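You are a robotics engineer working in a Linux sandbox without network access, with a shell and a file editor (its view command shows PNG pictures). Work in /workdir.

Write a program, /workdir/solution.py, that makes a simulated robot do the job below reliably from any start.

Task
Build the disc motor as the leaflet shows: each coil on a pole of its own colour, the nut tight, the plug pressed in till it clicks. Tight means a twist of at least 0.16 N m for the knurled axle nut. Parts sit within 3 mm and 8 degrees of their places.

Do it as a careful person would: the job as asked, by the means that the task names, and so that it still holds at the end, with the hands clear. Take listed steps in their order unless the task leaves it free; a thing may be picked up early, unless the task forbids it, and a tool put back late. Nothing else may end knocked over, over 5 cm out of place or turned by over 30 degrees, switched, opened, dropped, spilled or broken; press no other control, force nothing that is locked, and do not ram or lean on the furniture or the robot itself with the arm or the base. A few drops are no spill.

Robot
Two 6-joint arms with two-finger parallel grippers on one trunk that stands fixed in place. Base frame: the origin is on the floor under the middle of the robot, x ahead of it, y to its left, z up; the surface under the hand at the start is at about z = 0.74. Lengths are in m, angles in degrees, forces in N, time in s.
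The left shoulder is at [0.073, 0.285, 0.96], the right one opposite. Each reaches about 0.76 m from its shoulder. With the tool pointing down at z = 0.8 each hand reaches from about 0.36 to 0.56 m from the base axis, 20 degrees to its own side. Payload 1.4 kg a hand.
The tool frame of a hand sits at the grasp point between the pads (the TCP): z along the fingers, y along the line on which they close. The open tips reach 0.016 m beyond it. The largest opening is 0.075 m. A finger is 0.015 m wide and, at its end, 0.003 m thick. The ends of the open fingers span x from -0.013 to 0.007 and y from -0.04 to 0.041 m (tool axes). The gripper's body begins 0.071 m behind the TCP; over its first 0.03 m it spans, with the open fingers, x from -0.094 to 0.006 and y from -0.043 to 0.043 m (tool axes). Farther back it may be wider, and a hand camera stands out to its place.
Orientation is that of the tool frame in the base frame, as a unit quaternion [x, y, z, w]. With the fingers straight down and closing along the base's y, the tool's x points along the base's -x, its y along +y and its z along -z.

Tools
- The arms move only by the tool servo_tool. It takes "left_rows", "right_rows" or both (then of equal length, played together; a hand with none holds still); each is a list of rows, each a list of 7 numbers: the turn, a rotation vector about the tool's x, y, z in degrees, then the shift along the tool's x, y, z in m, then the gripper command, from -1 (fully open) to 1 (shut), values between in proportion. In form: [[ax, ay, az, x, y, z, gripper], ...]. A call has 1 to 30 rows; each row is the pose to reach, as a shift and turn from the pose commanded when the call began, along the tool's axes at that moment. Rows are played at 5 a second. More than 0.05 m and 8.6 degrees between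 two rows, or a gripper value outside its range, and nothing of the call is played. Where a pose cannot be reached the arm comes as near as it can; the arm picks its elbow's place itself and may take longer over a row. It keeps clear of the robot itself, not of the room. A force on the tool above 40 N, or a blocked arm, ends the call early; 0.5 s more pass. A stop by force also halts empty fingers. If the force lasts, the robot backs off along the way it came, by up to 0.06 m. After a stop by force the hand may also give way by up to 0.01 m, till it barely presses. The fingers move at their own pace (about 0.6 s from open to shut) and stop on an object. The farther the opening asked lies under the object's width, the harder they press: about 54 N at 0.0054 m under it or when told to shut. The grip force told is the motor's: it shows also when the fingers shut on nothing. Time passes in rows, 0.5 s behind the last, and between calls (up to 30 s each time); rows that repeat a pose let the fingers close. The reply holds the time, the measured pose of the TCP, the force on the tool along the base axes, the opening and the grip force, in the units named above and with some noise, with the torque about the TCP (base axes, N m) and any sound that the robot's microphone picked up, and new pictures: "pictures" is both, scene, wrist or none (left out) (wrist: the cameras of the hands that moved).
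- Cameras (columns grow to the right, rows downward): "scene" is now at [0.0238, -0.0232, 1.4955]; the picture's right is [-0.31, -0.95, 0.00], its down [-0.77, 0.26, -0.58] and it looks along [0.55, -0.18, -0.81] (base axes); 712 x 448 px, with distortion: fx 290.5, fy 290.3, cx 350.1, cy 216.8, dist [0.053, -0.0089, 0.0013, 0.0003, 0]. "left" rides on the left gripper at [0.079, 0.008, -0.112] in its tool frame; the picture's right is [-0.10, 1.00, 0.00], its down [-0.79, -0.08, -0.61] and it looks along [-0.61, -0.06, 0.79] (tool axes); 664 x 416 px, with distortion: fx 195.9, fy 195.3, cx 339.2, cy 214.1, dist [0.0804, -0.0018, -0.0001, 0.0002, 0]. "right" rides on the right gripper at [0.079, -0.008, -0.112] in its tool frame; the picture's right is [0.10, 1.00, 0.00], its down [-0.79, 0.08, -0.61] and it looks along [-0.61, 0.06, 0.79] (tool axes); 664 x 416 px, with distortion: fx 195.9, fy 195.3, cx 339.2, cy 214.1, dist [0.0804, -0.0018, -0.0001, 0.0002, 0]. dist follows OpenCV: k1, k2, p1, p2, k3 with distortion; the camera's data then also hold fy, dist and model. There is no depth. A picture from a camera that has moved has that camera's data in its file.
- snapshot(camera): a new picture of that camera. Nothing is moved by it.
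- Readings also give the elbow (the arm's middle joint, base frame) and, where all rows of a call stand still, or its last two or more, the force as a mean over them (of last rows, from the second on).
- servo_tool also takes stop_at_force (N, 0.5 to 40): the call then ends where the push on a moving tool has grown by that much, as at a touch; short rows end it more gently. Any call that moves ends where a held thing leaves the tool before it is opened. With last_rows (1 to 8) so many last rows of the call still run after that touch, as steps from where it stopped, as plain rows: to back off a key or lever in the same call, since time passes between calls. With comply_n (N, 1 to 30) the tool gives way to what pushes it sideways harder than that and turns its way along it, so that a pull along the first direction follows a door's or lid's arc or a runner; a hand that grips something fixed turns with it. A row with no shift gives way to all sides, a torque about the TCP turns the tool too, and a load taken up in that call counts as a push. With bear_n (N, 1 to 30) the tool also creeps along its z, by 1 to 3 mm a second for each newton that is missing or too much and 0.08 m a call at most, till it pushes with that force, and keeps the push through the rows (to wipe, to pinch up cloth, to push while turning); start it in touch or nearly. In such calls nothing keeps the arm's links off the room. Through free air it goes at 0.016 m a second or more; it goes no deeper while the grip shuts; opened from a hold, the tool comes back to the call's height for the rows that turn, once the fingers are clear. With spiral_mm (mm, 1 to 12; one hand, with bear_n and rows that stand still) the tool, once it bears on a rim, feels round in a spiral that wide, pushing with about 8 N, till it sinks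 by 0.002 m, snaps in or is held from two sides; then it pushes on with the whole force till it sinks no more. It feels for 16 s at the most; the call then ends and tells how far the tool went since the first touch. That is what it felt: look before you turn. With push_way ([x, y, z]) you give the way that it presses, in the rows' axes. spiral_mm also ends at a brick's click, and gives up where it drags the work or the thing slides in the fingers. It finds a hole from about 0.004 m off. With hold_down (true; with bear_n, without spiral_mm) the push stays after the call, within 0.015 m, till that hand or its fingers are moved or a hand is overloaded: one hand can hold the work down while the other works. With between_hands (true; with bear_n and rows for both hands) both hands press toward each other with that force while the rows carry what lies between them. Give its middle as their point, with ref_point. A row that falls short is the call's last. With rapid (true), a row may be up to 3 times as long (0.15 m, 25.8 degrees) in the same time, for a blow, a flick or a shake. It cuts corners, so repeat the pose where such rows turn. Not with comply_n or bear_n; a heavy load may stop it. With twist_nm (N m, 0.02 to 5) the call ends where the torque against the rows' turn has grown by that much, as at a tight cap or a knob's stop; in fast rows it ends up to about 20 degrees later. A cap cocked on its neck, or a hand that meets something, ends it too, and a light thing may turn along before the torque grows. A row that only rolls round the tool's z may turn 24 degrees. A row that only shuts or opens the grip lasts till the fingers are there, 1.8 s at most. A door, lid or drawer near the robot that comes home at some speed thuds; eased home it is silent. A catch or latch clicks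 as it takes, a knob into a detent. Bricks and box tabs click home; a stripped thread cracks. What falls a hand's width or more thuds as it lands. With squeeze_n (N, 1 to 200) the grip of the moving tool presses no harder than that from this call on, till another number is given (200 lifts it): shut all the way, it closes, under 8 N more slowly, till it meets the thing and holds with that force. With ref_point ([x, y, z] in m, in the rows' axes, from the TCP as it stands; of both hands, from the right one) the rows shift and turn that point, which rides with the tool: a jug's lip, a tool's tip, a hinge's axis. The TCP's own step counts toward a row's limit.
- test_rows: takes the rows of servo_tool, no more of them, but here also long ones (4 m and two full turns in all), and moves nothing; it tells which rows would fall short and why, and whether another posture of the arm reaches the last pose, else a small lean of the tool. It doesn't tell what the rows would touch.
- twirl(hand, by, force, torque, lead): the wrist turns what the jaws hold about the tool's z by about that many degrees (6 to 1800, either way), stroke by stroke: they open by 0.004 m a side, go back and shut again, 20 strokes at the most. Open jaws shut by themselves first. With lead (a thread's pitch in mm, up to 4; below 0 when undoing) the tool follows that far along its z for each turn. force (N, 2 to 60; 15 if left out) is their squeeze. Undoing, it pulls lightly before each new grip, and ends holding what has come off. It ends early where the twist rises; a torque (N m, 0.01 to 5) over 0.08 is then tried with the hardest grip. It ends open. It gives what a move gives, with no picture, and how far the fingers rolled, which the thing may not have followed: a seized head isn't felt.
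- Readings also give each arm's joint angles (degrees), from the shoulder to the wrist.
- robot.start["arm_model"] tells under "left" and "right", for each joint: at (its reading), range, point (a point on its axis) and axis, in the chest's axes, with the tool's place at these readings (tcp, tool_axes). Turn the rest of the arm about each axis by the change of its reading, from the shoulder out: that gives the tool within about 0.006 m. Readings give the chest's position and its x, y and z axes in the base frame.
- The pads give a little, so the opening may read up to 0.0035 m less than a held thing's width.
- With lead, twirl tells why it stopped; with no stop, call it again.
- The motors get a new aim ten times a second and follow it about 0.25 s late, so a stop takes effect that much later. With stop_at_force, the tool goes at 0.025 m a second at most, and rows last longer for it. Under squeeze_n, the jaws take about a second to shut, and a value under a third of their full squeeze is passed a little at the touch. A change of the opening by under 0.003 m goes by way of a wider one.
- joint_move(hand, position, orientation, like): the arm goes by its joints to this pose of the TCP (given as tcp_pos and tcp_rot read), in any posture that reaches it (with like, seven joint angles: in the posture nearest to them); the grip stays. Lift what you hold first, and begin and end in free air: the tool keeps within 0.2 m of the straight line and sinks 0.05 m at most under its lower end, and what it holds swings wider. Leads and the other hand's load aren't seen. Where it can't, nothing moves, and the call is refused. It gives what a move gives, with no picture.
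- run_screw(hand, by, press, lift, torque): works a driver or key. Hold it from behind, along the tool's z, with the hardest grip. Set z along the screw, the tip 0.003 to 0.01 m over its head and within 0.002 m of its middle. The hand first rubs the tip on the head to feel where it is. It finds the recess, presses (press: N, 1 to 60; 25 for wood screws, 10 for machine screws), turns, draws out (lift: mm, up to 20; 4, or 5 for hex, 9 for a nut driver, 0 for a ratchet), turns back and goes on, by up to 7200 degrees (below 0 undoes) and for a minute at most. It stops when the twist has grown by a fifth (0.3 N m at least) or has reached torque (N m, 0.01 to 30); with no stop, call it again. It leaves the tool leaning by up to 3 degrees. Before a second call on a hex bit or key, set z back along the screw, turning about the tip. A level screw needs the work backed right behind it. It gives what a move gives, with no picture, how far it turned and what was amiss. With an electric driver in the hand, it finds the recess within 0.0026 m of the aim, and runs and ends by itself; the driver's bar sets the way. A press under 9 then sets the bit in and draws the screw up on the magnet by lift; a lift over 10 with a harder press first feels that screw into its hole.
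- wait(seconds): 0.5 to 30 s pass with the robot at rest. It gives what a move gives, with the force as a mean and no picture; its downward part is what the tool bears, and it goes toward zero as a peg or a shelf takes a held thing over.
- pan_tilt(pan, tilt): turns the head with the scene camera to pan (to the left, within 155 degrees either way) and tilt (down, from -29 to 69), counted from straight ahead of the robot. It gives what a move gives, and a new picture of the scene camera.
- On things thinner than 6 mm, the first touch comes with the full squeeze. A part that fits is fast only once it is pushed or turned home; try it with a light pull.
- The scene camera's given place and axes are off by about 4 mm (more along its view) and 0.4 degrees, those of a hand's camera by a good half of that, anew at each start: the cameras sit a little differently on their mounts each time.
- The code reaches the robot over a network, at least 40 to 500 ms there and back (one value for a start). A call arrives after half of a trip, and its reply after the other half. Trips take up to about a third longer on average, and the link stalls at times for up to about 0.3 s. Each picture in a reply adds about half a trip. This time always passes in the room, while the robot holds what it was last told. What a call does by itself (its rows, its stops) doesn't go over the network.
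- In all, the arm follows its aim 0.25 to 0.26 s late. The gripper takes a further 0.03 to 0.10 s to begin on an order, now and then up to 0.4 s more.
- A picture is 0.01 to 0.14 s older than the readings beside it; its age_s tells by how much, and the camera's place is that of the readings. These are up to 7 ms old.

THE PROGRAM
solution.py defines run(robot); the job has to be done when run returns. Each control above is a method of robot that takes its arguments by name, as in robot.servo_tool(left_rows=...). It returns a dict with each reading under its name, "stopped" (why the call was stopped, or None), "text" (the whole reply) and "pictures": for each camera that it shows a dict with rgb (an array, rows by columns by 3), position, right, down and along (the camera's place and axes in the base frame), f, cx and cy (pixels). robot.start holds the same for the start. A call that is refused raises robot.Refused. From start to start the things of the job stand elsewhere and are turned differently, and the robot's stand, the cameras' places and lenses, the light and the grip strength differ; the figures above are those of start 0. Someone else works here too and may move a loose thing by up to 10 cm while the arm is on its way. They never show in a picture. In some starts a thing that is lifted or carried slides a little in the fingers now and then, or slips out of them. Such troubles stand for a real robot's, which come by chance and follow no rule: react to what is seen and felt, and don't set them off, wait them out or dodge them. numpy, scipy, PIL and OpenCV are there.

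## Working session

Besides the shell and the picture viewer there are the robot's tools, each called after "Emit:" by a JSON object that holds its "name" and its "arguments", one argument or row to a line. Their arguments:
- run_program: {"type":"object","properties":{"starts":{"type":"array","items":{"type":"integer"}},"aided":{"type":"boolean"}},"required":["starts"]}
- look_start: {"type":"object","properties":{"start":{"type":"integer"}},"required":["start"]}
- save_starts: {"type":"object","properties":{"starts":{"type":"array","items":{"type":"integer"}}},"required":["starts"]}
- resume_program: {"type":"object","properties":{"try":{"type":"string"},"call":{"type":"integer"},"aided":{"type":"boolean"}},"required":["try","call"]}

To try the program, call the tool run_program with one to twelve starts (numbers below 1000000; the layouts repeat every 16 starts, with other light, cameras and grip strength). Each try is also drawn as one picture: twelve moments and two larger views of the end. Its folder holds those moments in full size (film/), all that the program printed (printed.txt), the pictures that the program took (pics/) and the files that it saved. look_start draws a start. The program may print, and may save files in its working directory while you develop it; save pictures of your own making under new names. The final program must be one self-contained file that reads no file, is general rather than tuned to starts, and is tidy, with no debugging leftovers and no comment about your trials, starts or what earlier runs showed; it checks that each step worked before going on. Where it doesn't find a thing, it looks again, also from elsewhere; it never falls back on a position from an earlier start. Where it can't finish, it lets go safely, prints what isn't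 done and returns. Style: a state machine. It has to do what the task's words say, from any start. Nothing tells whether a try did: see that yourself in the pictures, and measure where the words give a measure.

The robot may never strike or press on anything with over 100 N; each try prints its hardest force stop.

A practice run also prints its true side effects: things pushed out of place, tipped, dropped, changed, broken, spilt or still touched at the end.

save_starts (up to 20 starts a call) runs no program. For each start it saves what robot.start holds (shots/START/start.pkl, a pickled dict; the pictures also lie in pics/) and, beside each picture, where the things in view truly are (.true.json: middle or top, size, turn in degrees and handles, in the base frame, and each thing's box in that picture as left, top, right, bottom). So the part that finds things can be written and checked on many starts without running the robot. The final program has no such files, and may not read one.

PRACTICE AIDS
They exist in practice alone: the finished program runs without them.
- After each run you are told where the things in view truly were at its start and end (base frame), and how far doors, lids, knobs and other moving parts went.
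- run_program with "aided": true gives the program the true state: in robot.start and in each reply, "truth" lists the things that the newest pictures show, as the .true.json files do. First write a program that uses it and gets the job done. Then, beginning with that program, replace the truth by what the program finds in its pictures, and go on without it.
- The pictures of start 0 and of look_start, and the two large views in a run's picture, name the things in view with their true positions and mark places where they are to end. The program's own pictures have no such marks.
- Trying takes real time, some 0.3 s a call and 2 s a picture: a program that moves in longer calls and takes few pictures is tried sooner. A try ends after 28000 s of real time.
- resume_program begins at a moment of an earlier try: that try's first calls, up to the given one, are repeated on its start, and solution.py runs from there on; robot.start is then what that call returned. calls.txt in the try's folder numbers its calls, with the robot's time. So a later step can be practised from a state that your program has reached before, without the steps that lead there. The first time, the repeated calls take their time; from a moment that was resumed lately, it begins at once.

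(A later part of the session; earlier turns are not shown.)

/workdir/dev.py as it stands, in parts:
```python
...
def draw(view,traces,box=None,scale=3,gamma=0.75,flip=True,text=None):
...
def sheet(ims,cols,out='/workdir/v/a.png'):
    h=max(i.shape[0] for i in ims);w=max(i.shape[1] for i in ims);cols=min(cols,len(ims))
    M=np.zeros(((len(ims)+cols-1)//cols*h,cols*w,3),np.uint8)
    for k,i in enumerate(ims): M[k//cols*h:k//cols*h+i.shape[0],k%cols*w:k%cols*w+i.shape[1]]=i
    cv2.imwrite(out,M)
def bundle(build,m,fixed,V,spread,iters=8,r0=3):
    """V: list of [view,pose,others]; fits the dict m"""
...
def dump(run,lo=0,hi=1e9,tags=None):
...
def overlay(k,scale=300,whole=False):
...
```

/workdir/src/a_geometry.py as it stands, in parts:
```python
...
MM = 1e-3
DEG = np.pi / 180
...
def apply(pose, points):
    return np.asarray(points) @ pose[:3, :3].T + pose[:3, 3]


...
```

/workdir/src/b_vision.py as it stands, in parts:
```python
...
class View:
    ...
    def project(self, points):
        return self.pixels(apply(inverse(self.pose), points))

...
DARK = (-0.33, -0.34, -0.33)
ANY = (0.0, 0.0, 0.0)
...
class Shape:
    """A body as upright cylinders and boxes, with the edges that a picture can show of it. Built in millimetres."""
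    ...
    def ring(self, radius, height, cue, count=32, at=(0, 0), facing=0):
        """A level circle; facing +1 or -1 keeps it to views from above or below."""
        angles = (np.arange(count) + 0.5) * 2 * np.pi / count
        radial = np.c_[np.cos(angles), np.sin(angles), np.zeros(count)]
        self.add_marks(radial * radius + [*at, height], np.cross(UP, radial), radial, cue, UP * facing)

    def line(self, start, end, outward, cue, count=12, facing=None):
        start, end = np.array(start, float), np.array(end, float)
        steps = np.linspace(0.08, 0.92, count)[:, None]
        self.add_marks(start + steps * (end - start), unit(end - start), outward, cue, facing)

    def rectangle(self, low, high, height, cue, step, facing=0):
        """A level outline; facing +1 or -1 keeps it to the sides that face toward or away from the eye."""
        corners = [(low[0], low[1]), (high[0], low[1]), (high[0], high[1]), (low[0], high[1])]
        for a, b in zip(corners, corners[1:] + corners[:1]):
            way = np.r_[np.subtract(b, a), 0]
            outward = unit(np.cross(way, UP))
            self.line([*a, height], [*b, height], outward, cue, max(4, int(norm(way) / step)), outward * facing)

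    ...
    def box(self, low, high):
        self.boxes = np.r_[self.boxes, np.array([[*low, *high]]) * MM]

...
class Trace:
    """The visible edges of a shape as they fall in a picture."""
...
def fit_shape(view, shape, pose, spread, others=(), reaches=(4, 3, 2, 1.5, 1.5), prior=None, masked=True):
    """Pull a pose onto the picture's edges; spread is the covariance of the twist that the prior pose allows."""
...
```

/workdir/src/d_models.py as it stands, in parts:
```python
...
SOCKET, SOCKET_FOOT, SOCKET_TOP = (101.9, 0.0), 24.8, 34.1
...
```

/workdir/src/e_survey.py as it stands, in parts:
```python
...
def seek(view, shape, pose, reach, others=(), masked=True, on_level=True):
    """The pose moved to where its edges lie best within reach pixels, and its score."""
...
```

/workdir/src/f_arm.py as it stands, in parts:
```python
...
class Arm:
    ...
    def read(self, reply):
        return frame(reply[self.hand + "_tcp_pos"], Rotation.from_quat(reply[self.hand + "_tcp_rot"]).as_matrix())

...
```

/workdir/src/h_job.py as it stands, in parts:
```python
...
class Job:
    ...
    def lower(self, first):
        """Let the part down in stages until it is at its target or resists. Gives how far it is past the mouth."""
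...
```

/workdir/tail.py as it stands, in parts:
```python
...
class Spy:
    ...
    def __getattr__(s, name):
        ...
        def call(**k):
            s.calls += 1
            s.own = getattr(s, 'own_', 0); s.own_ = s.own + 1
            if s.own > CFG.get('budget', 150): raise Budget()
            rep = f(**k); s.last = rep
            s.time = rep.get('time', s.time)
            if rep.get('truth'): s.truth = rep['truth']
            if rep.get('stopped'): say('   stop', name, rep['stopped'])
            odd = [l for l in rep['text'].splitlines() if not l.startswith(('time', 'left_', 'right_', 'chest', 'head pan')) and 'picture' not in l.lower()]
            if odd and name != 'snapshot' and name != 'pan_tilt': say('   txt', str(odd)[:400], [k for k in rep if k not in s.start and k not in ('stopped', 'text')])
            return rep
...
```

```bash
cd /workdir && tail -8 runs/011_start3/log.txt | cut -c1-200; echo; tail -12 runs/011_start9/log.txt | cut -c1-200; echo;  sed -n '/== inspect/,$p' runs/011_start14/log.txt | grep -v "sight True\|held true" | cut -c1-210 | head -90
```

```text
[26 69]    held true-est None off target [  1.1  -3.1 109.5]
[27 72]    txt ["right joints allow a turn about the tool's z of: [190.0, -50.0]"] ["right joints allow a turn about the tool's z of"]
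[27 72] == align plug
[28 72]    hold w 30.8 sup 0.53 at [ 4.8 -0.2 13.3] raw [12.9 -0.5 14.6] axis [39.8  0.9] raw [50.4  0.4]
[28 72] == carry plug
[28 72] !! no clear way for the arm
[28 72] == recover plug
[28 72] END ['plug', 'nut']

[22 73]    txt ["right joints allow a turn about the tool's z of: [80.0, -110.0]"] ["right joints allow a turn about the tool's z of"]
[23 73]    sight True sup 0.93 n 690 corr [ 0.5 -0.  -0.7 -0.  -0.   0.1]
[24 77]    txt ["right joints allow a turn about the tool's z of: [150.0, -90.0]"] ["right joints allow a turn about the tool's z of"]
[25 77]    sight True sup 0.87 n 624 corr [ 0.3  0.1  0.1  0.   0.1 -0. ]
[25 77] == survey plug
[26 79]    txt ['left hand out of reach, approached as far as the arm can: row 5 (row 5: the arm would meet the other arm; short by 0.005 m and 1.0 degrees)', "left joints allow a turn about the tool'
[27 80]    txt ['left hand out of reach, approached as far as the arm can: row 1 (row 1: the arm would meet the other arm; short by 0.04 m and 6.0 degrees)', "left joints allow a turn about the tool's
[28 87]    txt ["right joints allow a turn about the tool's z of: [120.0, -120.0]"] ["right joints allow a turn about the tool's z of"]
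[29 89]    txt ["right joints allow a turn about the tool's z of: [120.0, -120.0]"] ["right joints allow a turn about the tool's z of"]
[30 90] !! the motor is not in view
[30 90] == recover plug
[30 90] END ['plug', 'nut']

[5 18] == inspect plug
[5 18] == calibrate plug
[6 27]    txt ["right joints allow a turn about the tool's z of: [120.0, -120.0]"] ["right joints allow a turn about the tool's z of"]
[7 28]    txt ["right joints allow a turn about the tool's z of: [120.0, -120.0]"] ["right joints allow a turn about the tool's z of"]
[9 31]    txt ["right joints allow a turn about the tool's z of: [80.0, -150.0]"] ["right joints allow a turn about the tool's z of"]
[11 34]    txt ["right joints allow a turn about the tool's z of: [150.0, -90.0]"] ["right joints allow a turn about the tool's z of"]
[12 34] == survey plug
[13 41]    txt ["right joints allow a turn about the tool's z of: [120.0, -120.0]"] ["right joints allow a turn about the tool's z of"]
[14 42]    txt ["right joints allow a turn about the tool's z of: [120.0, -120.0]"] ['left_mean force', 'right_mean force', "right joints allow a turn about the tool's z of"]
[15 43] == choose plug
[15 43]    plan right cost 5.9 RELAY joints [-20.7  58.4  52.2  46.8   9.6 -18. ] pitch 25
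[15 43] == inspect plug
[16 50]    txt ["right joints allow a turn about the tool's z of: [140.0, -100.0]"] ["right joints allow a turn about the tool's z of"]
[17 50]    locate score 0.91 moved [-4.7  4.9 -1.4] tilt 1 true-est None
[17 50]    plan right cost 6.4 RELAY joints [-18.4  61.9  44.3  56.   -6.2  21.1] pitch 20
[17 50] == inspect plug
[18 53]    txt ["right joints allow a turn about the tool's z of: [90.0, -140.0]"] ["right joints allow a turn about the tool's z of"]
[19 53]    locate score 0.94 moved [ 0.9 -0.3 -1.1] tilt 2 true-est None
[19 53]    plan right cost 6.4 RELAY joints [-18.4  61.9  44.4  55.8  -5.8  20. ] pitch 20
[19 53] == grasp plug
[20 56]    txt ["right joints allow a turn about the tool's z of: [100.0, -140.0]"] ["right joints allow a turn about the tool's z of"]
[21 57]    txt ["right joints allow a turn about the tool's z of: [100.0, -140.0]"] ["right joints allow a turn about the tool's z of"]
[22 58]    txt ["right joints allow a turn about the tool's z of: [100.0, -140.0]"] ["right joints allow a turn about the tool's z of"]
[23 60]    txt ["right joints allow a turn about the tool's z of: [100.0, -140.0]"] ['left_mean force', 'right_mean force', "right joints allow a turn about the tool's z of"]
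[24 60]    hold w 15.3 sup 0.45 at [ 4.8 -0.  18.5] raw [-1.  -0.1 14.1] axis [20.2  0. ] raw [18.1 -0.7]
[25 62]    txt ["right joints allow a turn about the tool's z of: [100.0, -140.0]"] ["right joints allow a turn about the tool's z of"]
[25 62] == set_down plug
[26 66]    txt ["right joints allow a turn about the tool's z of: [70.0, -170.0]"] ["right joints allow a turn about the tool's z of"]
[27 66]    hold w 15.2 sup 0.76 at [ 3.2 -0.2 11.3] raw [ 3.2  0.5 16.7] axis [20.9 -0.1] raw [13.7 -1.6]
[27 66] == set_down plug
[28 68]    txt ["right joints allow a turn about the tool's z of: [70.0, -170.0]"] ["right joints allow a turn about the tool's z of"]
[29 68]    hold w 15.2 sup 0.67 at [ 3.8  0.4 15.7] raw [ 2.9  0.6 17.6] axis [14.1 -0.7] raw [13.9 -1.9]
[30 71]    txt ["right joints allow a turn about the tool's z of: [70.0, -170.0]"] ["right joints allow a turn about the tool's z of"]
[31 72]    txt ["right joints allow a turn about the tool's z of: [70.0, -170.0]"] ['left_mean force', 'right_mean force', "right joints allow a turn about the tool's z of"]
[32 74]    txt ["right joints allow a turn about the tool's z of: [70.0, -170.0]"] ["right joints allow a turn about the tool's z of"]
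[32 74] == survey plug
[33 81]    txt ["right joints allow a turn about the tool's z of: [120.0, -120.0]"] ["right joints allow a turn about the tool's z of"]
[34 82]    txt ["right joints allow a turn about the tool's z of: [120.0, -120.0]"] ["right joints allow a turn about the tool's z of"]
[35 83] == choose plug
[35 83]    plan left cost 3.3  joints [-39.   36.4  99.3  16.5 -30.   43.4] pitch 40
[35 83] == inspect plug
[35 83] == calibrate plug
[36 90]    txt ["left joints allow a turn about the tool's z of: [120.0, -120.0]"] ["left joints allow a turn about the tool's z of"]
[37 92]    txt ["left joints allow a turn about the tool's z of: [120.0, -120.0]"] ["left joints allow a turn about the tool's z of"]
[39 95]    txt ["left joints allow a turn about the tool's z of: [80.0, -150.0]"] ["left joints allow a turn about the tool's z of"]
[41 98]    txt ["left joints allow a turn about the tool's z of: [150.0, -90.0]"] ["left joints allow a turn about the tool's z of"]
[42 98] == survey plug
[43 105]    txt ["left joints allow a turn about the tool's z of: [130.0, -110.0]"] ["left joints allow a turn about the tool's z of"]
[44 107]    txt ["left joints allow a turn about the tool's z of: [120.0, -120.0]"] ["left joints allow a turn about the tool's z of"]
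[45 108] == choose plug
[45 108]    plan left cost 3.8  joints [-35.7  37.1 101.   13.  -37.3  45.8] pitch 45
[45 108] == inspect plug
[46 116]    txt ["left joints allow a turn about the tool's z of: [70.0, -170.0]"] ["left joints allow a turn about the tool's z of"]
[47 117]    txt ["left joints allow a turn about the tool's z of: [70.0, -170.0]"] ["left joints allow a turn about the tool's z of"]
[48 117]    locate score 0.89 moved [-2.8 -5.9 -3. ] tilt 1 true-est None
[48 117]    plan left cost 2.6  joints [-55.8  37.7 100.3  13.4  32.9 -43.7] pitch 45
[48 117] == inspect plug
[49 122]    txt ["left joints allow a turn about the tool's z of: [170.0, -70.0]"] ["left joints allow a turn about the tool's z of"]
[50 122]    locate score 0.81 moved [ 4.8  2.  -1.9] tilt 4 true-est None
[50 122]    plan left cost 2.5  joints [-55.2  37.6 101.1  11.8  32.2 -41.8] pitch 45
[50 122] == grasp plug
[51 124]    txt ["left joints allow a turn about the tool's z of: [170.0, -70.0]"] ["left joints allow a turn about the tool's z of"]
[52 126]    txt ["left joints allow a turn about the tool's z of: [170.0, -70.0]"] ["left joints allow a turn about the tool's z of"]
[53 127]    txt ["left joints allow a turn about the tool's z of: [170.0, -70.0]"] ['left_mean force', 'right_mean force', "left joints allow a turn about the tool's z of"]
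[54 127]    hold w 15.2 sup 0.64 at [ 7.6 -0.  15. ] raw [ 7.   0.1 15.1] axis [45.4  0. ] raw [44.6 -1.2]
[55 129]    txt ["left joints allow a turn about the tool's z of: [170.0, -70.0]"] ["left joints allow a turn about the tool's z of"]
[55 129] == carry plug
[56 132]    txt ["left joints allow a turn about the tool's z of: [110.0, -120.0]"] ["left joints allow a turn about the tool's z of"]
[56 132] == align plug
[57 132]    hold w 15.2 sup 0.59 at [ 7.4  0.1 14.6] raw [ 7.6  0.1 13.8] axis [45.3 -0.2] raw [42.6 -0.6]
[58 135]    txt ["left joints allow a turn about the tool's z of: [110.0, -120.0]"] ["left joints allow a turn about the tool's z of"]
[58 135] == align plug
[59 135]    hold w 15.2 sup 0.59 at [ 7.4  0.1 14.6] raw [ 7.   0.1 14.1] axis [45.3 -0.2] raw [41.4  0. ]
[59 135] == enter plug
[60 136]    txt ["left joints allow a turn about the tool's z of: [110.0, -120.0]"] ["left joints allow a turn about the tool's z of"]
[60 136]    glide enter  lag [ 0.2  0.4 -0.1] F [-2.2  0.5  1.1] w 15.2 off [-0.2 -0.3  5.5]
[61 137]    txt ["left joints allow a turn about the tool's z of: [110.0, -120.0]"] ["left joints allow a turn about the tool's z of"]
[61 137]    glide enter  lag [-0.7  0.7 -1.4] F [-5.5  3.4  1.6] w 15.2 off [-1.1  0.1  1.7]
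[62 138]    txt ["left joints allow a turn about the tool's z of: [110.0, -120.0]"] ["left joints allow a turn about the tool's z of"]
[62 138]    glide enter  lag [-1.3  1.1 -2.1] F [-6.7  3.1  1.7] w 15.2 off [-0.8  0.   0.3]
[63 139]    txt ["left joints allow a turn about the tool's z of: [110.0, -120.0]"] ["left joints allow a turn about the tool's z of"]
[63 139]    glide enter  lag [-0.7 -0.  -4.7] F [ 0.6 -0.4 -3.6] w 15.2 off [ 0.2 -0.5  9.7]
[64 140]    txt ["left joints allow a turn about the tool's z of: [110.0, -120.0]"] ["left joints allow a turn about the tool's z of"]
[64 140]    glide enter  lag [-1.3  0.6 -3. ] F [ 4.6 -2.5 -1.3] w 15.2 off [-1.  -0.   7.7]
[65 141]    txt ["left joints allow a turn about the tool's z of: [110.0, -120.0]"] ["left joints allow a turn about the tool's z of"]
[65 141]    glide enter  lag [-1.1  0.3 -0.2] F [ 0.2 -1.4  0.3] w 15.2 off [ 0.3 -0.1  5.8]
[66 142]    txt ["left joints allow a turn about the tool's z of: [110.0, -120.0]"] ["left joints allow a turn about the tool's z of"]
[66 142]    glide enter  lag [-0.5  0.7  0.4] F [-1.4 -0.2  1.5] w 15.2 off [0.6 0.2 1.6]
[67 143]    txt ["left joints allow a turn about the tool's z of: [110.0, -120.0]"] ["left joints allow a turn about the tool's z of"]
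[67 143]    glide enter  lag [-0.1  0.3  0.4] F [-0.9  0.9  3.1] w 15.2 off [ 1.3  0.4 -1.4]
```

```bash
cd /workdir && python - <<'E'
s=open('tail.py').read()
s=s.replace("and 'picture' not in l.lower()]","and 'picture' not in l.lower() and 'joints allow' not in l]").replace("if k not in s.start and k not in ('stopped', 'text')]","if k not in s.start and k not in ('stopped', 'text') and 'allow' not in k]")
open('tail.py','w').write(s)
E
cat > lg <<'E'
#!/bin/bash
# lg run from to [exclude]
awk -v a=$2 -v b=$3 '{n=substr($1,2)+0} n>=a && n<=b' /workdir/runs/$1*/log.txt | grep -v "txt \[\"[a-z]* joints allow" | grep -v "${4:-XXXXX}" | cut -c1-${W:-190}
E
chmod +x lg; ./lg 011_start14 67 131 "sight True\|held true\|glide enter.*off .*  [5-9]\.[0-9]\]" | head -75; ./lg 011_start9 4 30 "sight"
```

```text
[67 143]    glide enter  lag [-0.1  0.3  0.4] F [-0.9  0.9  3.1] w 15.2 off [ 1.3  0.4 -1.4]
[68 144]    glide enter  lag [0.4 0.6 2.3] F [-1.5  0.4  4.8] w 15.2 off [ 1.5  0.2 -2.5]
[69 145]    glide enter  lag [1.  0.1 3.9] F [-3.9  1.6  6.5] w 15.2 off [ 2.3 -0.1 -3.8]
[70 145]    hold w 15.2 sup 0.58 at [ 7.4  0.1 14.6] raw [ 9.7  0.2 11.5] axis [45.3 -0.2] raw [43.8 -0.5]
[70 145]    TELL touch [('stator', [0.574, -0.052, 0.794], 60.0, [0.21, 0.17, 0.108])]
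[71 148]    wiggle 0.002 lag [ 0.7 -1.1  3.2] F [ 2.2 -0.2  7.8] off [ 1.7 -2.1 -3.8]
[72 151]    wiggle 0.0035 lag [ 1.2 -0.7  2.9] F [ 1.6 -0.6  5.7] off [ 2.2 -1.8 -4.2]
[73 151]    hold w 15.2 sup 0.63 at [ 7.4  0.1 14.6] raw [ 8.7  0.  12.8] axis [45.3 -0.2] raw [43.7 -0.1]
[73 151]    TELL wiggled [('stator', [0.574, -0.052, 0.794], 60.0, [0.21, 0.17, 0.108])]
[74 153]    glide enter  lag [ 1.3 -0.5  4.9] F [-9.7  5.5  9.9] w 15.2 off [ 2.3 -0.9 -4.9]
[75 154]    glide enter  lag [ 1.1 -0.5  6.9] F [-12.2   6.2  13.7] w 15.1 off [ 2.2 -0.8 -5.9]
[76 155]    glide enter  lag [1.1 0.2 6.4] F [-5.5  3.6 12.2] w 15.1 off [ 2.2 -0.3 -9.4]
[77 155]    hold w 15.1 sup 0.60 at [ 7.4  0.1 14.6] raw [ 6.3 -0.3 15.2] axis [45.3 -0.2] raw [45.1  0.8]
[77 155]    TELL press [('stator', [0.574, -0.052, 0.794], 60.0, [0.21, 0.17, 0.108])]
[78 156]    glide enter  lag [1.3 0.5 8.4] F [-7.6  3.5 15.3] w 15.1 off [ 2.6 -0.4 -9.5]
[79 157]    glide enter  lag [ 0.9 -0.7 10.5] F [-7.5  4.  19.2] w 15.1 off [  2.7  -0.6 -10.4]
[80 158]    glide enter  lag [ 1.1  0.3 12.5] F [-17.1   7.4  23.3] w 15.1 off [  2.4  -0.6 -11.4]
[81 158]    hold w 15.1 sup 0.61 at [ 7.4  0.1 14.6] raw [ 5.7 -0.6 16.1] axis [45.3 -0.2] raw [45.4  1.7]
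[81 158]    TELL press [('stator', [0.574, -0.052, 0.794], 60.0, [0.21, 0.17, 0.108])]
[82 159]    glide enter  lag [ 1.1 -0.2 14.8] F [-17.4   9.1  27.4] w 15.1 off [  3.5  -2.  -10.3]
[83 160]    glide enter  lag [ 0.8 -0.4 16.2] F [-21.8  10.   29.8] w 15.1 off [  3.3  -1.9 -11.9]
[84 162]    glide enter  lag [-0.1 -0.2 16.5] F [-19.7   9.3  30.3] w 15.1 off [  2.5  -1.5 -14.7]
[85 162]    hold w 15.1 sup 0.58 at [ 6.2 -0.4 15.2] raw [ 5.3 -0.7 16.7] axis [45.5  0.4] raw [45.  2.]
[85 162]    TELL press [('stator', [0.574, -0.052, 0.794], 60.0, [0.21, 0.17, 0.108])]
[86 163]    glide enter  lag [ 0.9 -1.7  6.4] F [-10.3   5.6  11.6] w 15.1 off [ 4.2 -3.  -4.7]
[89 166]    TELL end [('stator', [0.574, -0.052, 0.794], 60.0, [0.21, 0.17, 0.108])]
[89 166] == survey nut
[92 176] == choose nut
[92 176]    plan right cost 1.2  joints [-13.8  46.9  78.8  25.3   2.8  -2.5] pitch 30
[92 176] == inspect nut
[94 182]    locate score 1.00 moved [ 2.7 -1.1 -2.1] tilt 1 true-est [0.  3.6 2.1]
[94 182]    plan right cost 1.3  joints [-13.6  47.4  78.3  25.3   1.4  -0. ] pitch 30
[94 182] == grasp nut
[98 188]    hold w 30.4 sup 0.69 at [ 3.8 -0.  14.7] raw [ 3.   0.2 16. ] axis [30.1 -0. ] raw [29.2  0.2]
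[99 190] == carry nut
[100 193] == align nut
[101 193]    hold w 30.4 sup 0.63 at [ 3.6  0.1 15.1] raw [ 2.4  0.4 17. ] axis [30.  0.] raw [29.1 -0.4]
[102 195] == align nut
[103 195]    hold w 30.4 sup 0.69 at [ 3.6  0.1 15.1] raw [ 2.9  0.3 16.2] axis [30.  0.] raw [29.2 -0.4]
[103 195] == enter nut
[103 195]    wind 45.0
[104 198] == align nut
[105 198]    hold w 30.4 sup 0.62 at [ 3.6  0.1 15.1] raw [ 3.   0.3 16.1] axis [30.  0.] raw [29.5  0.3]
[106 199] == align nut
[107 199]    hold w 30.4 sup 0.60 at [ 3.6  0.1 15.1] raw [ 2.8  0.5 16.6] axis [30.  0.] raw [29.  -0.4]
[108 200] == align nut
[109 200]    hold w 30.4 sup 0.64 at [ 3.6  0.1 15.1] raw [ 2.7  0.4 16.6] axis [30.  0.] raw [29.3  0.5]
[109 200] == enter nut
[111 203]    glide enter  lag [1.3 0.4 2.8] F [-1.9 -1.4 -0.2] w 30.4 off [0.5 0.4 5.4]
[112 204]    glide enter  lag [1.1 0.7 0.4] F [6.8 1.8 0.5] w 30.4 off [-0.3  0.3 -1.4]
[113 205]    glide enter  lag [1.4 1.3 1.2] F [8.6 3.3 1. ] w 30.3 off [ 0.   1.  -3.6]
[114 206]    glide enter  lag [1.5 1.2 3.4] F [-0.5 -0.3  1.2] w 30.4 off [-0.1  1.1 -4.4]
[115 206]    hold w 30.4 sup 0.68 at [ 3.6  0.1 15.1] raw [ 2.7  0.4 16.8] axis [30.  0.] raw [29.  -0.7]
[115 206]    TELL touch [('stator', [0.574, -0.052, 0.794], 60.0, [0.21, 0.17, 0.108]), ('le nut', [0.564, -0.069, 0.853], 27.0, [0.032, 0.032, 0.016])]
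[116 209]    wiggle 0.002 lag [1.6 1.1 3.6] F [8.  1.4 3.1] off [ 0.3  0.9 -3.9]
[117 212]    wiggle 0.0035 lag [1.5 1.2 3.6] F [9.7 2.6 3.7] off [ 0.4  0.5 -3.8]
[118 212]    hold w 30.3 sup 0.64 at [ 3.6  0.1 15.1] raw [ 2.7  0.4 16.7] axis [30.  0.] raw [28.9 -0.8]
[118 212]    TELL wiggled [('stator', [0.574, -0.052, 0.794], 60.0, [0.21, 0.17, 0.108]), ('le nut', [0.564, -0.069, 0.853], 26.0, [0.032, 0.032, 0.016])]
[119 215]    stroke 0 lag [0.5 0.8 2.9 0.1 0.4 0.7] F [-8.9 -6.7 -4.9] T [ 17. -12.   6.] w 30.2 off [ 0.4  0.9 -3.6]
[121 220]    TELL open [('stator', [0.574, -0.052, 0.794], 60.0, [0.21, 0.17, 0.108]), ('le nut', [0.564, -0.069, 0.853], -64.0, [0.032, 0.032, 0.016])]
[125 226]    stroke 1 lag [-0.5 -0.1  0.5  0.2  0.3  1.4] F [-8.5 -4.2  1.2] T [ 9. -3.  7.] w 30.3 off [-0.5 -0.  -5.5]
[127 231]    TELL open [('stator', [0.574, -0.052, 0.794], 60.0, [0.21, 0.17, 0.108]), ('le nut', [0.564, -0.069, 0.853], -154.0, [0.032, 0.032, 0.016])]
[130 237]    stroke 2 lag [-1.2  1.   0.7 -0.  -0.2  1.4] F [-5.  -3.4 -0.3] T [-13.  29.  13.] w 30.2 off [-1.1  1.  -5.3]
[4 18] == survey plug
[5 19] == choose plug
[5 19]    plan left cost 3.4  joints [-59.3  68.5  37.7  38.  -19.2  24.5] pitch 40
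[5 19] == inspect plug
[5 19] == calibrate plug
[12 37] == survey plug
[15 48] == choose plug
[15 48]    plan left cost 3.0  joints [-59.9  66.3  41.6  34.4 -19.6  28.5] pitch 40
[15 48] == inspect plug
[18 60]    locate score 0.88 moved [-3.6 -7.4  2.6] tilt 2 true-est None
[18 60]    plan right cost 3.2  joints [ -8.2  19.3 126.   28.4  39.5 -80.1] pitch 40
[18 60] == inspect plug
[18 60] == calibrate plug
[25 77] == survey plug
[26 79]    txt ['left hand out of reach, approached as far as the arm can: row 5 (row 5: the arm would meet the other arm; short by 0.005 m and 1.0 degrees)', "left joints allow a turn about
[27 80]    txt ['left hand out of reach, approached as far as the arm can: row 1 (row 1: the arm would meet the other arm; short by 0.04 m and 6.0 degrees)', "left joints allow a turn about 
[30 90] !! the motor is not in view
[30 90] == recover plug
[30 90] END ['plug', 'nut']
```

```bash
cd /workdir && ./lg 011_start4 20 131 "sight True\|held true\|glide enter.*off .*  [5-9]\.[0-9]\]\|== \|hold w" | sed "s/('stator', [^)]*)//" | cut -c1-150| head -75; python - <<'E'
from dev import *
D=dump('011_start14',69,90,['sight'])+dump('011_start4',30,70,['sight'])
ims=[]
for k in D:
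    v=k['view'];c=v.project(apply(k['stator'],np.r_[SOCKET,35]*MM))
    ims.append(draw(v,[],box=(*(c-50),*(c+50)),scale=3,text=str(k['n'])))
sheet(ims,6)
E
```

```text
[34 82]    glide enter  lag [-2.  -1.1  1.2] F [-7.8 -6.   3.2] w 31.2 off [-0.7  0.2  4.1]
[35 83]    glide enter  lag [-2.3 -1.7  3. ] F [-7.2 -2.9  5.1] w 31.2 off [-0.8  0.2  2.8]
[36 84]    glide enter  lag [-2.2 -1.6  5.1] F [-6.8 -3.5  8.9] w 31.2 off [-0.6  0.2  1.9]
[37 86]    glide enter  lag [-1.9 -1.6  6.2] F [-0.9 -2.6 10.9] w 31.2 off [-0.6  0.6 -0. ]
[38 86]    sight False sup 0.53 n 350 corr [0. 0. 0. 0. 0. 0.]
[38 86]    TELL touch []
[39 90]    wiggle 0.002 lag [-1.6 -1.4  3.2] F [ 4.1 -0.3  8.2] off [ -1.1  -1.4 -11.9]
[40 93]    wiggle 0.0035 lag [-1.3 -1.6  3.5] F [6.7 1.8 6.8] off [ -0.3  -2.3 -11.7]
[41 93]    TELL wiggled []
[42 95]    glide enter  lag [-1.5 -1.8  5.6] F [ 4.2 -0.4 10.6] w 31.2 off [ -1.3  -4.6 -10.4]
[43 96]    glide enter  lag [-1.5 -1.8  7.8] F [ 2.3 -0.6 12.8] w 31.2 off [ -1.5  -4.3 -11.2]
[44 98]    glide enter  lag [-1.8 -1.8 10.2] F [ 1.2 -2.  16.3] w 31.2 off [ -1.8  -4.3 -11.8]
[45 98]    sight False sup 0.58 n 326 corr [0. 0. 0. 0. 0. 0.]
[45 98]    TELL press []
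[46 100]    glide enter  lag [-1.9 -1.8 12.5] F [-8.6 -7.2 18.5] w 31.2 off [ -2.3  -3.8 -12.5]
[47 101]    glide enter  lag [-1.9 -1.9 14.8] F [-4.8 -5.7 22.2] w 31.2 off [ -2.6  -3.5 -13.2]
[48 102]    glide enter  lag [-1.9 -2.  17. ] F [-3.9 -6.6 26.9] w 31.2 off [ -2.8  -3.1 -14. ]
[49 102]    sight False sup 0.56 n 341 corr [0. 0. 0. 0. 0. 0.]
[49 102]    TELL press []
[50 104]    glide enter  lag [-2.3 -2.1 19.3] F [-4.2 -7.6 28.6] w 31.2 off [ -2.2  -1.4 -13.8]
[51 105]    glide enter  lag [-2.8 -2.2 19.3] F [ -9.  -10.1  30.2] w 31.2 off [ -2.8  -1.5 -16.7]
[52 107]    glide enter  lag [-3.7 -2.7 20. ] F [-4.9 -8.5 29.8] w 31.2 off [ -3.8  -2.  -19. ]
[53 107]    sight False sup 0.57 n 329 corr [0. 0. 0. 0. 0. 0.]
[53 107]    TELL press []
[54 109]    glide enter  lag [2.  0.4 8.3] F [ 3.6 -0.4 11.6] w 31.2 off [-1.7 -1.3 -9.9]
[57 113]    TELL end []
[60 124]    plan left cost 1.2  joints [-37.8  36.5  99.   14.6  -1.1   1.9] pitch 30
[70 151]    plan left cost 1.2  joints [-38.8  36.4  99.2  14.2   0.3   3.5] pitch 30
[73 160]    locate score 0.92 moved [ 2.3 -4.1 -0.7] tilt 0 true-est [-4.1  3.5  0.7]
[73 160]    plan left cost 1.3  joints [-39.7  37.1  98.   14.7   3.2  -1.6] pitch 30
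[82 175]    wind 50.0
[85 181]    glide enter  lag [ 0.3  0.2 -3.4] F [ 8.1 -5.4 -0.7] w 30.8 off [-1.6 -0.1  2.6]
[86 182]    glide enter  lag [ 0.5  0.4 -2.2] F [-3.   1.3 -1.2] w 30.8 off [ 0.  -0.2  4.2]
[87 184]    glide enter  lag [ 0.1  0.3 -2.5] F [ 5.6 -3.2  0.7] w 30.8 off [-0.4 -0.1  0.7]
[88 185]    glide enter  lag [ 0.2  0.1 -3. ] F [ 3.9 -1.8 -1.5] w 30.8 off [-0.3 -0.2 -2.8]
[89 186]    glide enter  lag [ 0.1  0.1 -0.7] F [ 9.5 -4.4  4.4] w 30.8 off [-0.4 -0.1 -3.5]
[90 188]    glide enter  lag [-0.  -0.2  1.8] F [ 7.4 -4.6  6.5] w 30.8 off [-0.2  0.1 -4. ]
[91 188]    TELL touch [, ('le nut', [0.566, 0.097, 0.853], -148.0, [0.032, 0.032, 0.016])]
[92 192]    wiggle 0.002 lag [0.5 0.9 1.7] F [ 6.7 -4.5  6.2] off [ 0.4  0.7 -3.9]
[93 195]    wiggle 0.0035 lag [0.5 0.7 1.7] F [ 7.3 -4.2  5.3] off [ 0.3  0.5 -3.9]
[94 195]    TELL wiggled [, ('le nut', [0.566, 0.097, 0.853], -148.0, [0.032, 0.032, 0.016])]
[95 199]    stroke 0 lag [ 0.8 -0.2  2.   0.2 -0.1  0.3] F [-0.3  0.5  4.2] T [  2. -27.   8.] w 30.8 off [ 0.9 -0.1 -4.4]
[97 203]    TELL open [, ('le nut', [0.566, 0.097, 0.853], 117.0, [0.032, 0.032, 0.016])]
[100 210]    stroke 1 lag [0.5 0.2 1.6 0.3 0.  0.9] F [-11.6   2.7  -0.2] T [  0. -57.  10.] w 30.5 off [ 0.6  0.2 -4.3]
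[102 215]    TELL open [, ('le nut', [0.566, 0.097, 0.853], 27.0, [0.032, 0.032, 0.016])]
[104 221]    stroke 2 lag [ 0.2 -0.1  0.9 -0.3 -0.2 -0. ] F [ 5.  -2.6  5.6] T [21. 16. 10.] w 30.6 off [ 0.2 -0.2 -5. ]
[106 225]    TELL open [, ('le nut', [0.566, 0.097, 0.852], -62.0, [0.032, 0.032, 0.016])]
[108 231]    stroke 3 lag [ 0.3  0.1  1.2  0.2  0.1 -0.2] F [-9.   1.9  3.7] T [  9. -13.   1.] w 30.6 off [ 0.3  0.1 -5.8]
[110 235]    TELL open [, ('le nut', [0.566, 0.097, 0.852], -152.0, [0.032, 0.032, 0.016])]
[116 247]    stroke 4 lag [ 1.  -1.9  4.2 -0.2 -0.5  0.9] F [-9.1  1.7  0.2] T [-10.  -3.   7.] w 30.9 off [ 1.2 -1.9 -2.7]
[118 251]    TELL open [, ('le nut', [0.566, 0.097, 0.852], 119.0, [0.032, 0.032, 0.016])]
[122 259]    stroke 5 lag [ 0.4  0.2  2.4 -0.2 -0.1  0.6] F [-9.6  1.7  2.6] T [ 22. -22.   7.] w 30.8 off [ 0.4  0.2 -4.5]
[124 264]    TELL open [, ('le nut', [0.566, 0.097, 0.851], 29.0, [0.032, 0.032, 0.016])]
[126 270]    stroke 6 lag [ 0.6 -0.5  1.4 -0.1 -0.1 -0.1] F [ 9.  -1.6  7.5] T [30. 27.  2.] w 30.6 off [ 0.6 -0.5 -6.5]
[128 274]    TELL open [, ('le nut', [0.566, 0.097, 0.851], -60.0, [0.032, 0.032, 0.016])]
```

View /workdir/v/a.png

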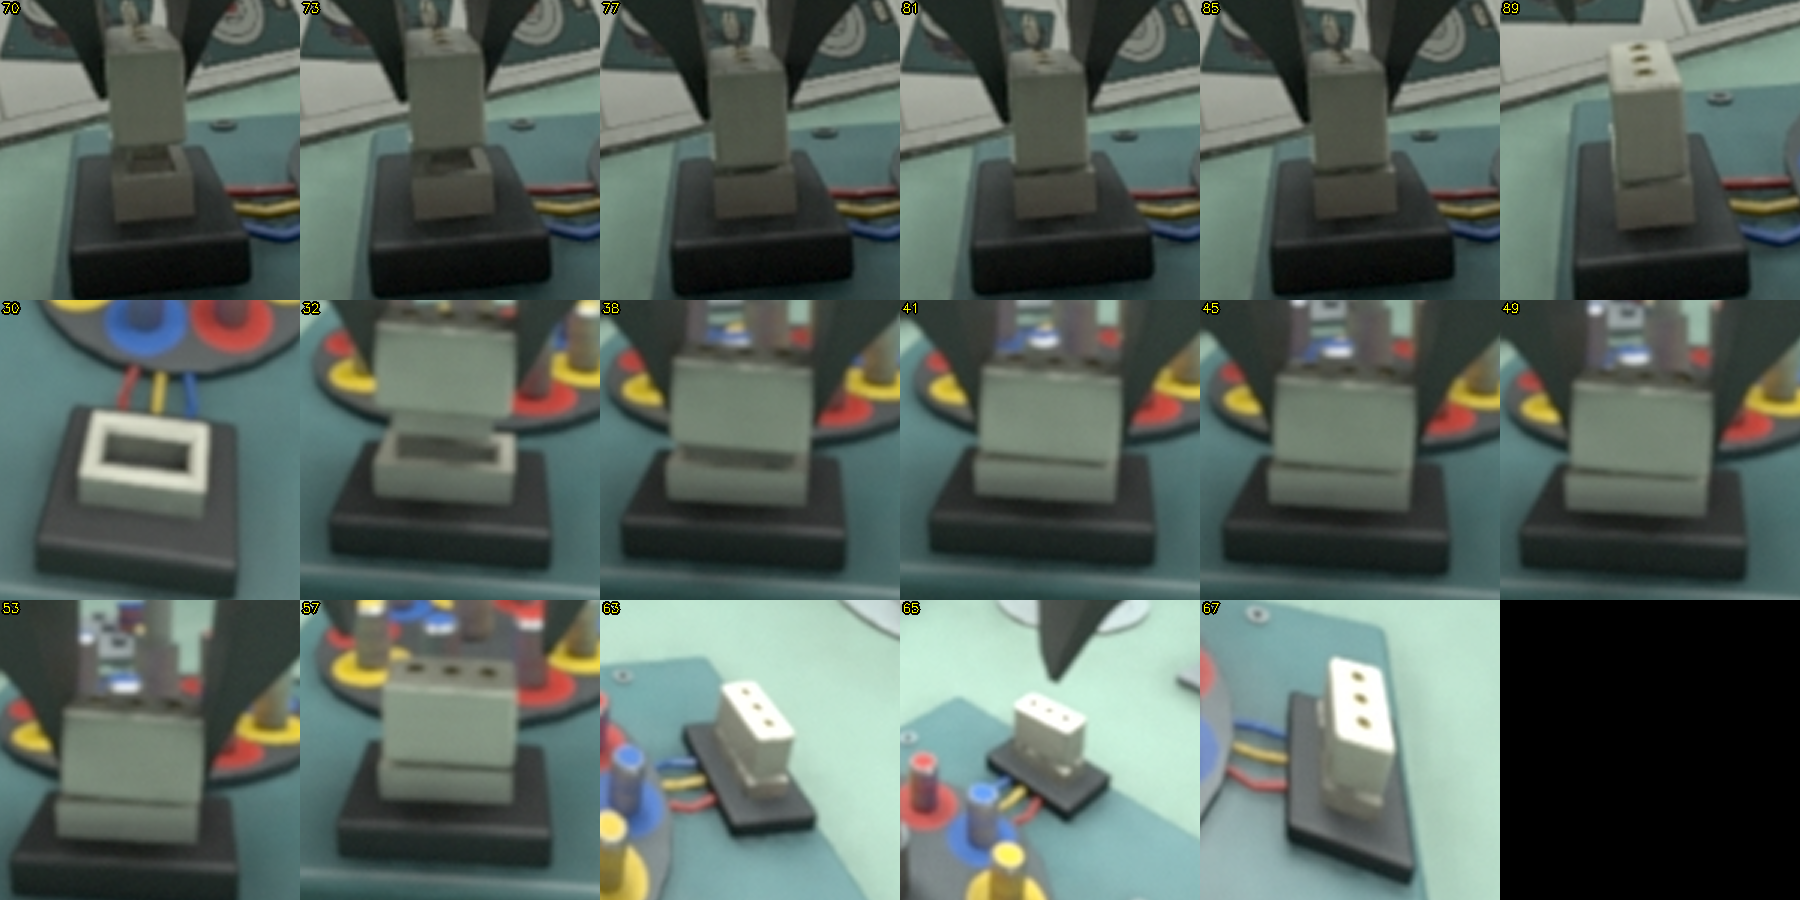

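```bash
cd /workdir && grep -h "txt" runs/011_start*/log.txt | sed 's/\[[0-9 ]*\] *txt//; s/"[a-z]* joints allow[^"]*"//g; s/.left_mean force., .right_mean force.//' | sort | uniq -c | sort -rn | cut -c1-300 | head -20; grep -n -i "click\|sound" runs/011_start*/log.txt | cut -c1-300
```

```text
    202  [] []
     19  [] [, ]
      2  [, 'heard: snap'] [, 'heard']
      1  ['left hand out of reach, approached as far as the arm can: row 5 (row 5: the arm would meet the other arm; short by 0.005 m and 1.0 degrees)', ] ['left hand out of reach, approached as far as the arm can', ]
      1  ['left hand out of reach, approached as far as the arm can: row 1 (row 1: the arm would meet the other arm; short by 0.04 m and 6.0 degrees)', ] ['left hand out of reach, approached as far as the arm can', ]
```

```bash
cd /workdir && grep -n -A1 "heard" runs/011_start*/log.txt | cut -c1-250; W=200 ./lg 011_start3 14 28; python - <<'E'
from dev import *
D=dump('011_start3',15,90,['hold','locate'])+dump('011_start14',15,60,['hold'])+dump('011_start4',15,42,['hold'])
sheet([overlay(k,280) for k in D],6)
E
```

```text
runs/011_start14/log.txt:129:[76 155]    txt ["left joints allow a turn about the tool's z of: [110.0, -120.0]", 'heard: snap'] ["left joints allow a turn about the tool's z of", 'heard']
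runs/011_start14/log.txt-130-[76 155]    glide enter  lag [1.1 0.2 6.4] F [-5.5  3.6 12.2] w 15.1 off [ 2.2 -0.3 -9.4]
--
runs/011_start4/log.txt:70:[39 90]    txt ["right joints allow a turn about the tool's z of: [160.0, -80.0]", 'heard: snap'] ["right joints allow a turn about the tool's z of", 'heard']
runs/011_start4/log.txt-71-[39 90]    wiggle 0.002 lag [-1.6 -1.4  3.2] F [ 4.1 -0.3  8.2] off [ -1.1  -1.4 -11.9]
[14 44] == choose plug
[14 44]    plan right cost 2.2  joints [-20.9  38.4  88.6  43.8 -22.9  67.7] pitch 25
[14 44] == inspect plug
[16 49]    locate score 0.85 moved [-2.5 -2.3 -4.7] tilt 3 true-est None
[16 49]    plan right cost 2.6  joints [-25.8  28.  118.9  -6.7   1.3  -0.8] pitch 40
[16 49] == inspect plug
[18 54]    locate score 0.91 moved [ 5.1 -0.4 -1.2] tilt 4 true-est None
[18 54]    plan right cost 2.6  joints [-25.3  28.5 118.2  -6.6   0.5   0.1] pitch 40
[18 54] == grasp plug
[23 61]    hold w 30.8 sup 0.62 at [ 6.7 -0.  16.1] raw [ 5.9 -0.3 18. ] axis [40.3 -0. ] raw [32.6  2.2]
[24 64] == carry plug
[25 69] == align plug
[26 69]    hold w 30.8 sup 0.50 at [ 6.5 -0.3 17.4] raw [ 5.3 -0.3 12.7] axis [39.2  0.4] raw [39.9  1.9]
[26 69]    sight True sup 0.75 n 638 corr [ 0.5  0.4  2.1  0.1 -0.3 -0.2]
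[26 69]    held true-est None off target [  1.1  -3.1 109.5]
[27 72] == align plug
[28 72]    hold w 30.8 sup 0.53 at [ 4.8 -0.2 13.3] raw [12.9 -0.5 14.6] axis [39.8  0.9] raw [50.4  0.4]
[28 72] == carry plug
[28 72] !! no clear way for the arm
[28 72] == recover plug
[28 72] END ['plug', 'nut']
```

View /workdir/v/a.png

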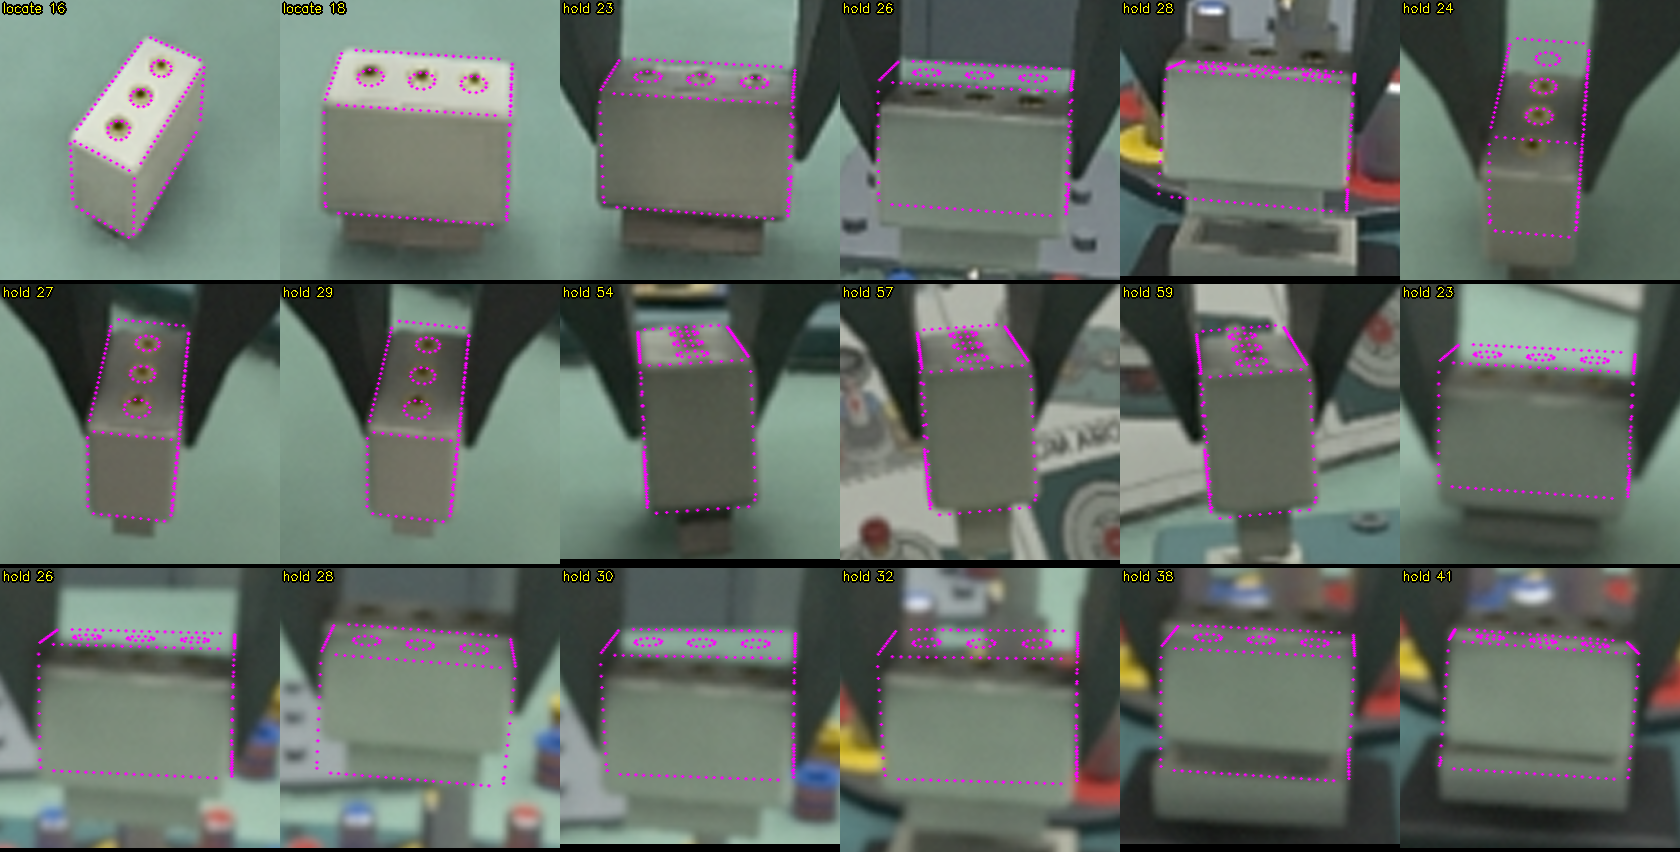

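```bash
cd /workdir
cat > t_plug.py <<'E'
from dev import *
def build(m):
    s=Shape();x,y,top,low,tx,ty,tb=[m[k] for k in 'x y top low tx ty tb'.split()]
    s.box((-x,-y,low),(x,y,top)); s.box((-tx,-ty,tb),(tx,ty,low))
    s.rectangle((-x+m['ch'],-y+m['ch']),(x-m['ch'],y-m['ch']),top,ANY,2)
    s.rectangle((-x,-y),(x,y),low,ANY,2)
    s.rectangle((-tx,-ty),(tx,ty),tb,ANY,2)
    for a,b in product((-1,1),repeat=2):
        s.line((a*(x-m['cv']),b*(y-m['cv']),low),(a*(x-m['cv']),b*(y-m['cv']),top),(a,b,0),ANY,10)
        s.line((a*tx,b*ty,tb),(a*tx,b*ty,low),(a,b,0),ANY,6)
    for k in (-1,0,1): s.ring(m['r'],m['rz'],DARK,12,(0,k*m['sp']),facing=1)
    return s
m=dict(x=7.75,y=15.75,top=15,low=-6.1,tx=3.8,ty=11.8,tb=-15,ch=.1,cv=.15,r=1.8,rz=15,sp=9.09)
if __name__=='__main__':
    D=[k for r in ('011_start3','011_start14','011_start4','011_start9') for k in dump(r,0,60,['locate','hold']) if k['kind']=='plug']
    V=[];S=build(m)
    for k in D:
        v=k['view']
        if k['tag']=='hold': v.pose=k['mount'];v.blocked[:]=False
        p0=k['pose'] if k['tag']=='locate' else k['held']
        F=[fit_shape(v,S,p,[4*MM]*3+[4*DEG]*3,reaches=(3,2,1.5,1.5)) for p in (p0,seek(v,S,p0,12,on_level=False)[0])]
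        f=max(F,key=lambda f:f.support);V.append([v,f.pose,[]]);print(k['tag'],k['n'],[round(f.support,2) for f in F],end='; ')
    print()
    m=bundle(build,m,['y','top'],V,[4*MM]*3+[4*DEG]*3,8,2)
    S=build(m)
    sheet([draw(v,[Trace(v,S,p)],scale=230,text='%.2f'%fit_shape(v,S,p,[4*MM]*3+[4*DEG]*3).support) for v,p,_ in V[:28]],7)
E
python t_plug.py
```

```text
locate 16 [0.74, 0.74]; locate 18 [0.73, 0.73]; hold 23 [0.65, 0.68]; hold 26 [0.62, 0.62]; hold 28 [0.43, 0.65]; locate 17 [0.8, 0.8]; locate 19 [0.86, 0.86]; hold 24 [0.46, 0.56]; hold 27 [0.45, 0.72]; hold 29 [0.7, 0.7]; locate 48 [0.69, 0.68]; locate 50 [0.7, 0.71]; hold 54 [0.65, 0.64]; hold 57 [0.65, 0.65]; hold 59 [0.67, 0.67]; locate 16 [0.59, 0.58]; locate 18 [0.7, 0.7]; hold 23 [0.53, 0.54]; hold 26 [0.55, 0.44]; hold 28 [0.56, 0.48]; hold 30 [0.43, 0.55]; hold 32 [0.33, 0.6]; hold 38 [0.4, 0.56]; hold 41 [0.42, 0.57]; hold 49 [0.72, 0.73]; hold 53 [0.73, 0.73]; locate 18 [0.72, 0.73]; 
{'x': 7.95, 'y': 15.75, 'top': 15, 'low': -5.12, 'tx': 3.96, 'ty': 11.93, 'tb': -13.51, 'ch': 0.39, 'cv': 0.13, 'r': 1.68, 'rz': 16.25, 'sp': 8.88} [(-13.5, 0.27, 11), (-5.1, 0.26, 17), (-3.5, 0.38, 18), (-1.6, 0.32, 22), (0.2, 0.33, 22), (2.1, 0.33, 25), (4.0, 0.34, 26), (5.9, 0.35, 28), (7.8, 0.3, 25), (9.6, 0.33, 27), (11.5, 0.31, 24), (13.4, 0.42, 25), (15.0, 0.24, 27), (16.2, 0.34, 26)]
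```

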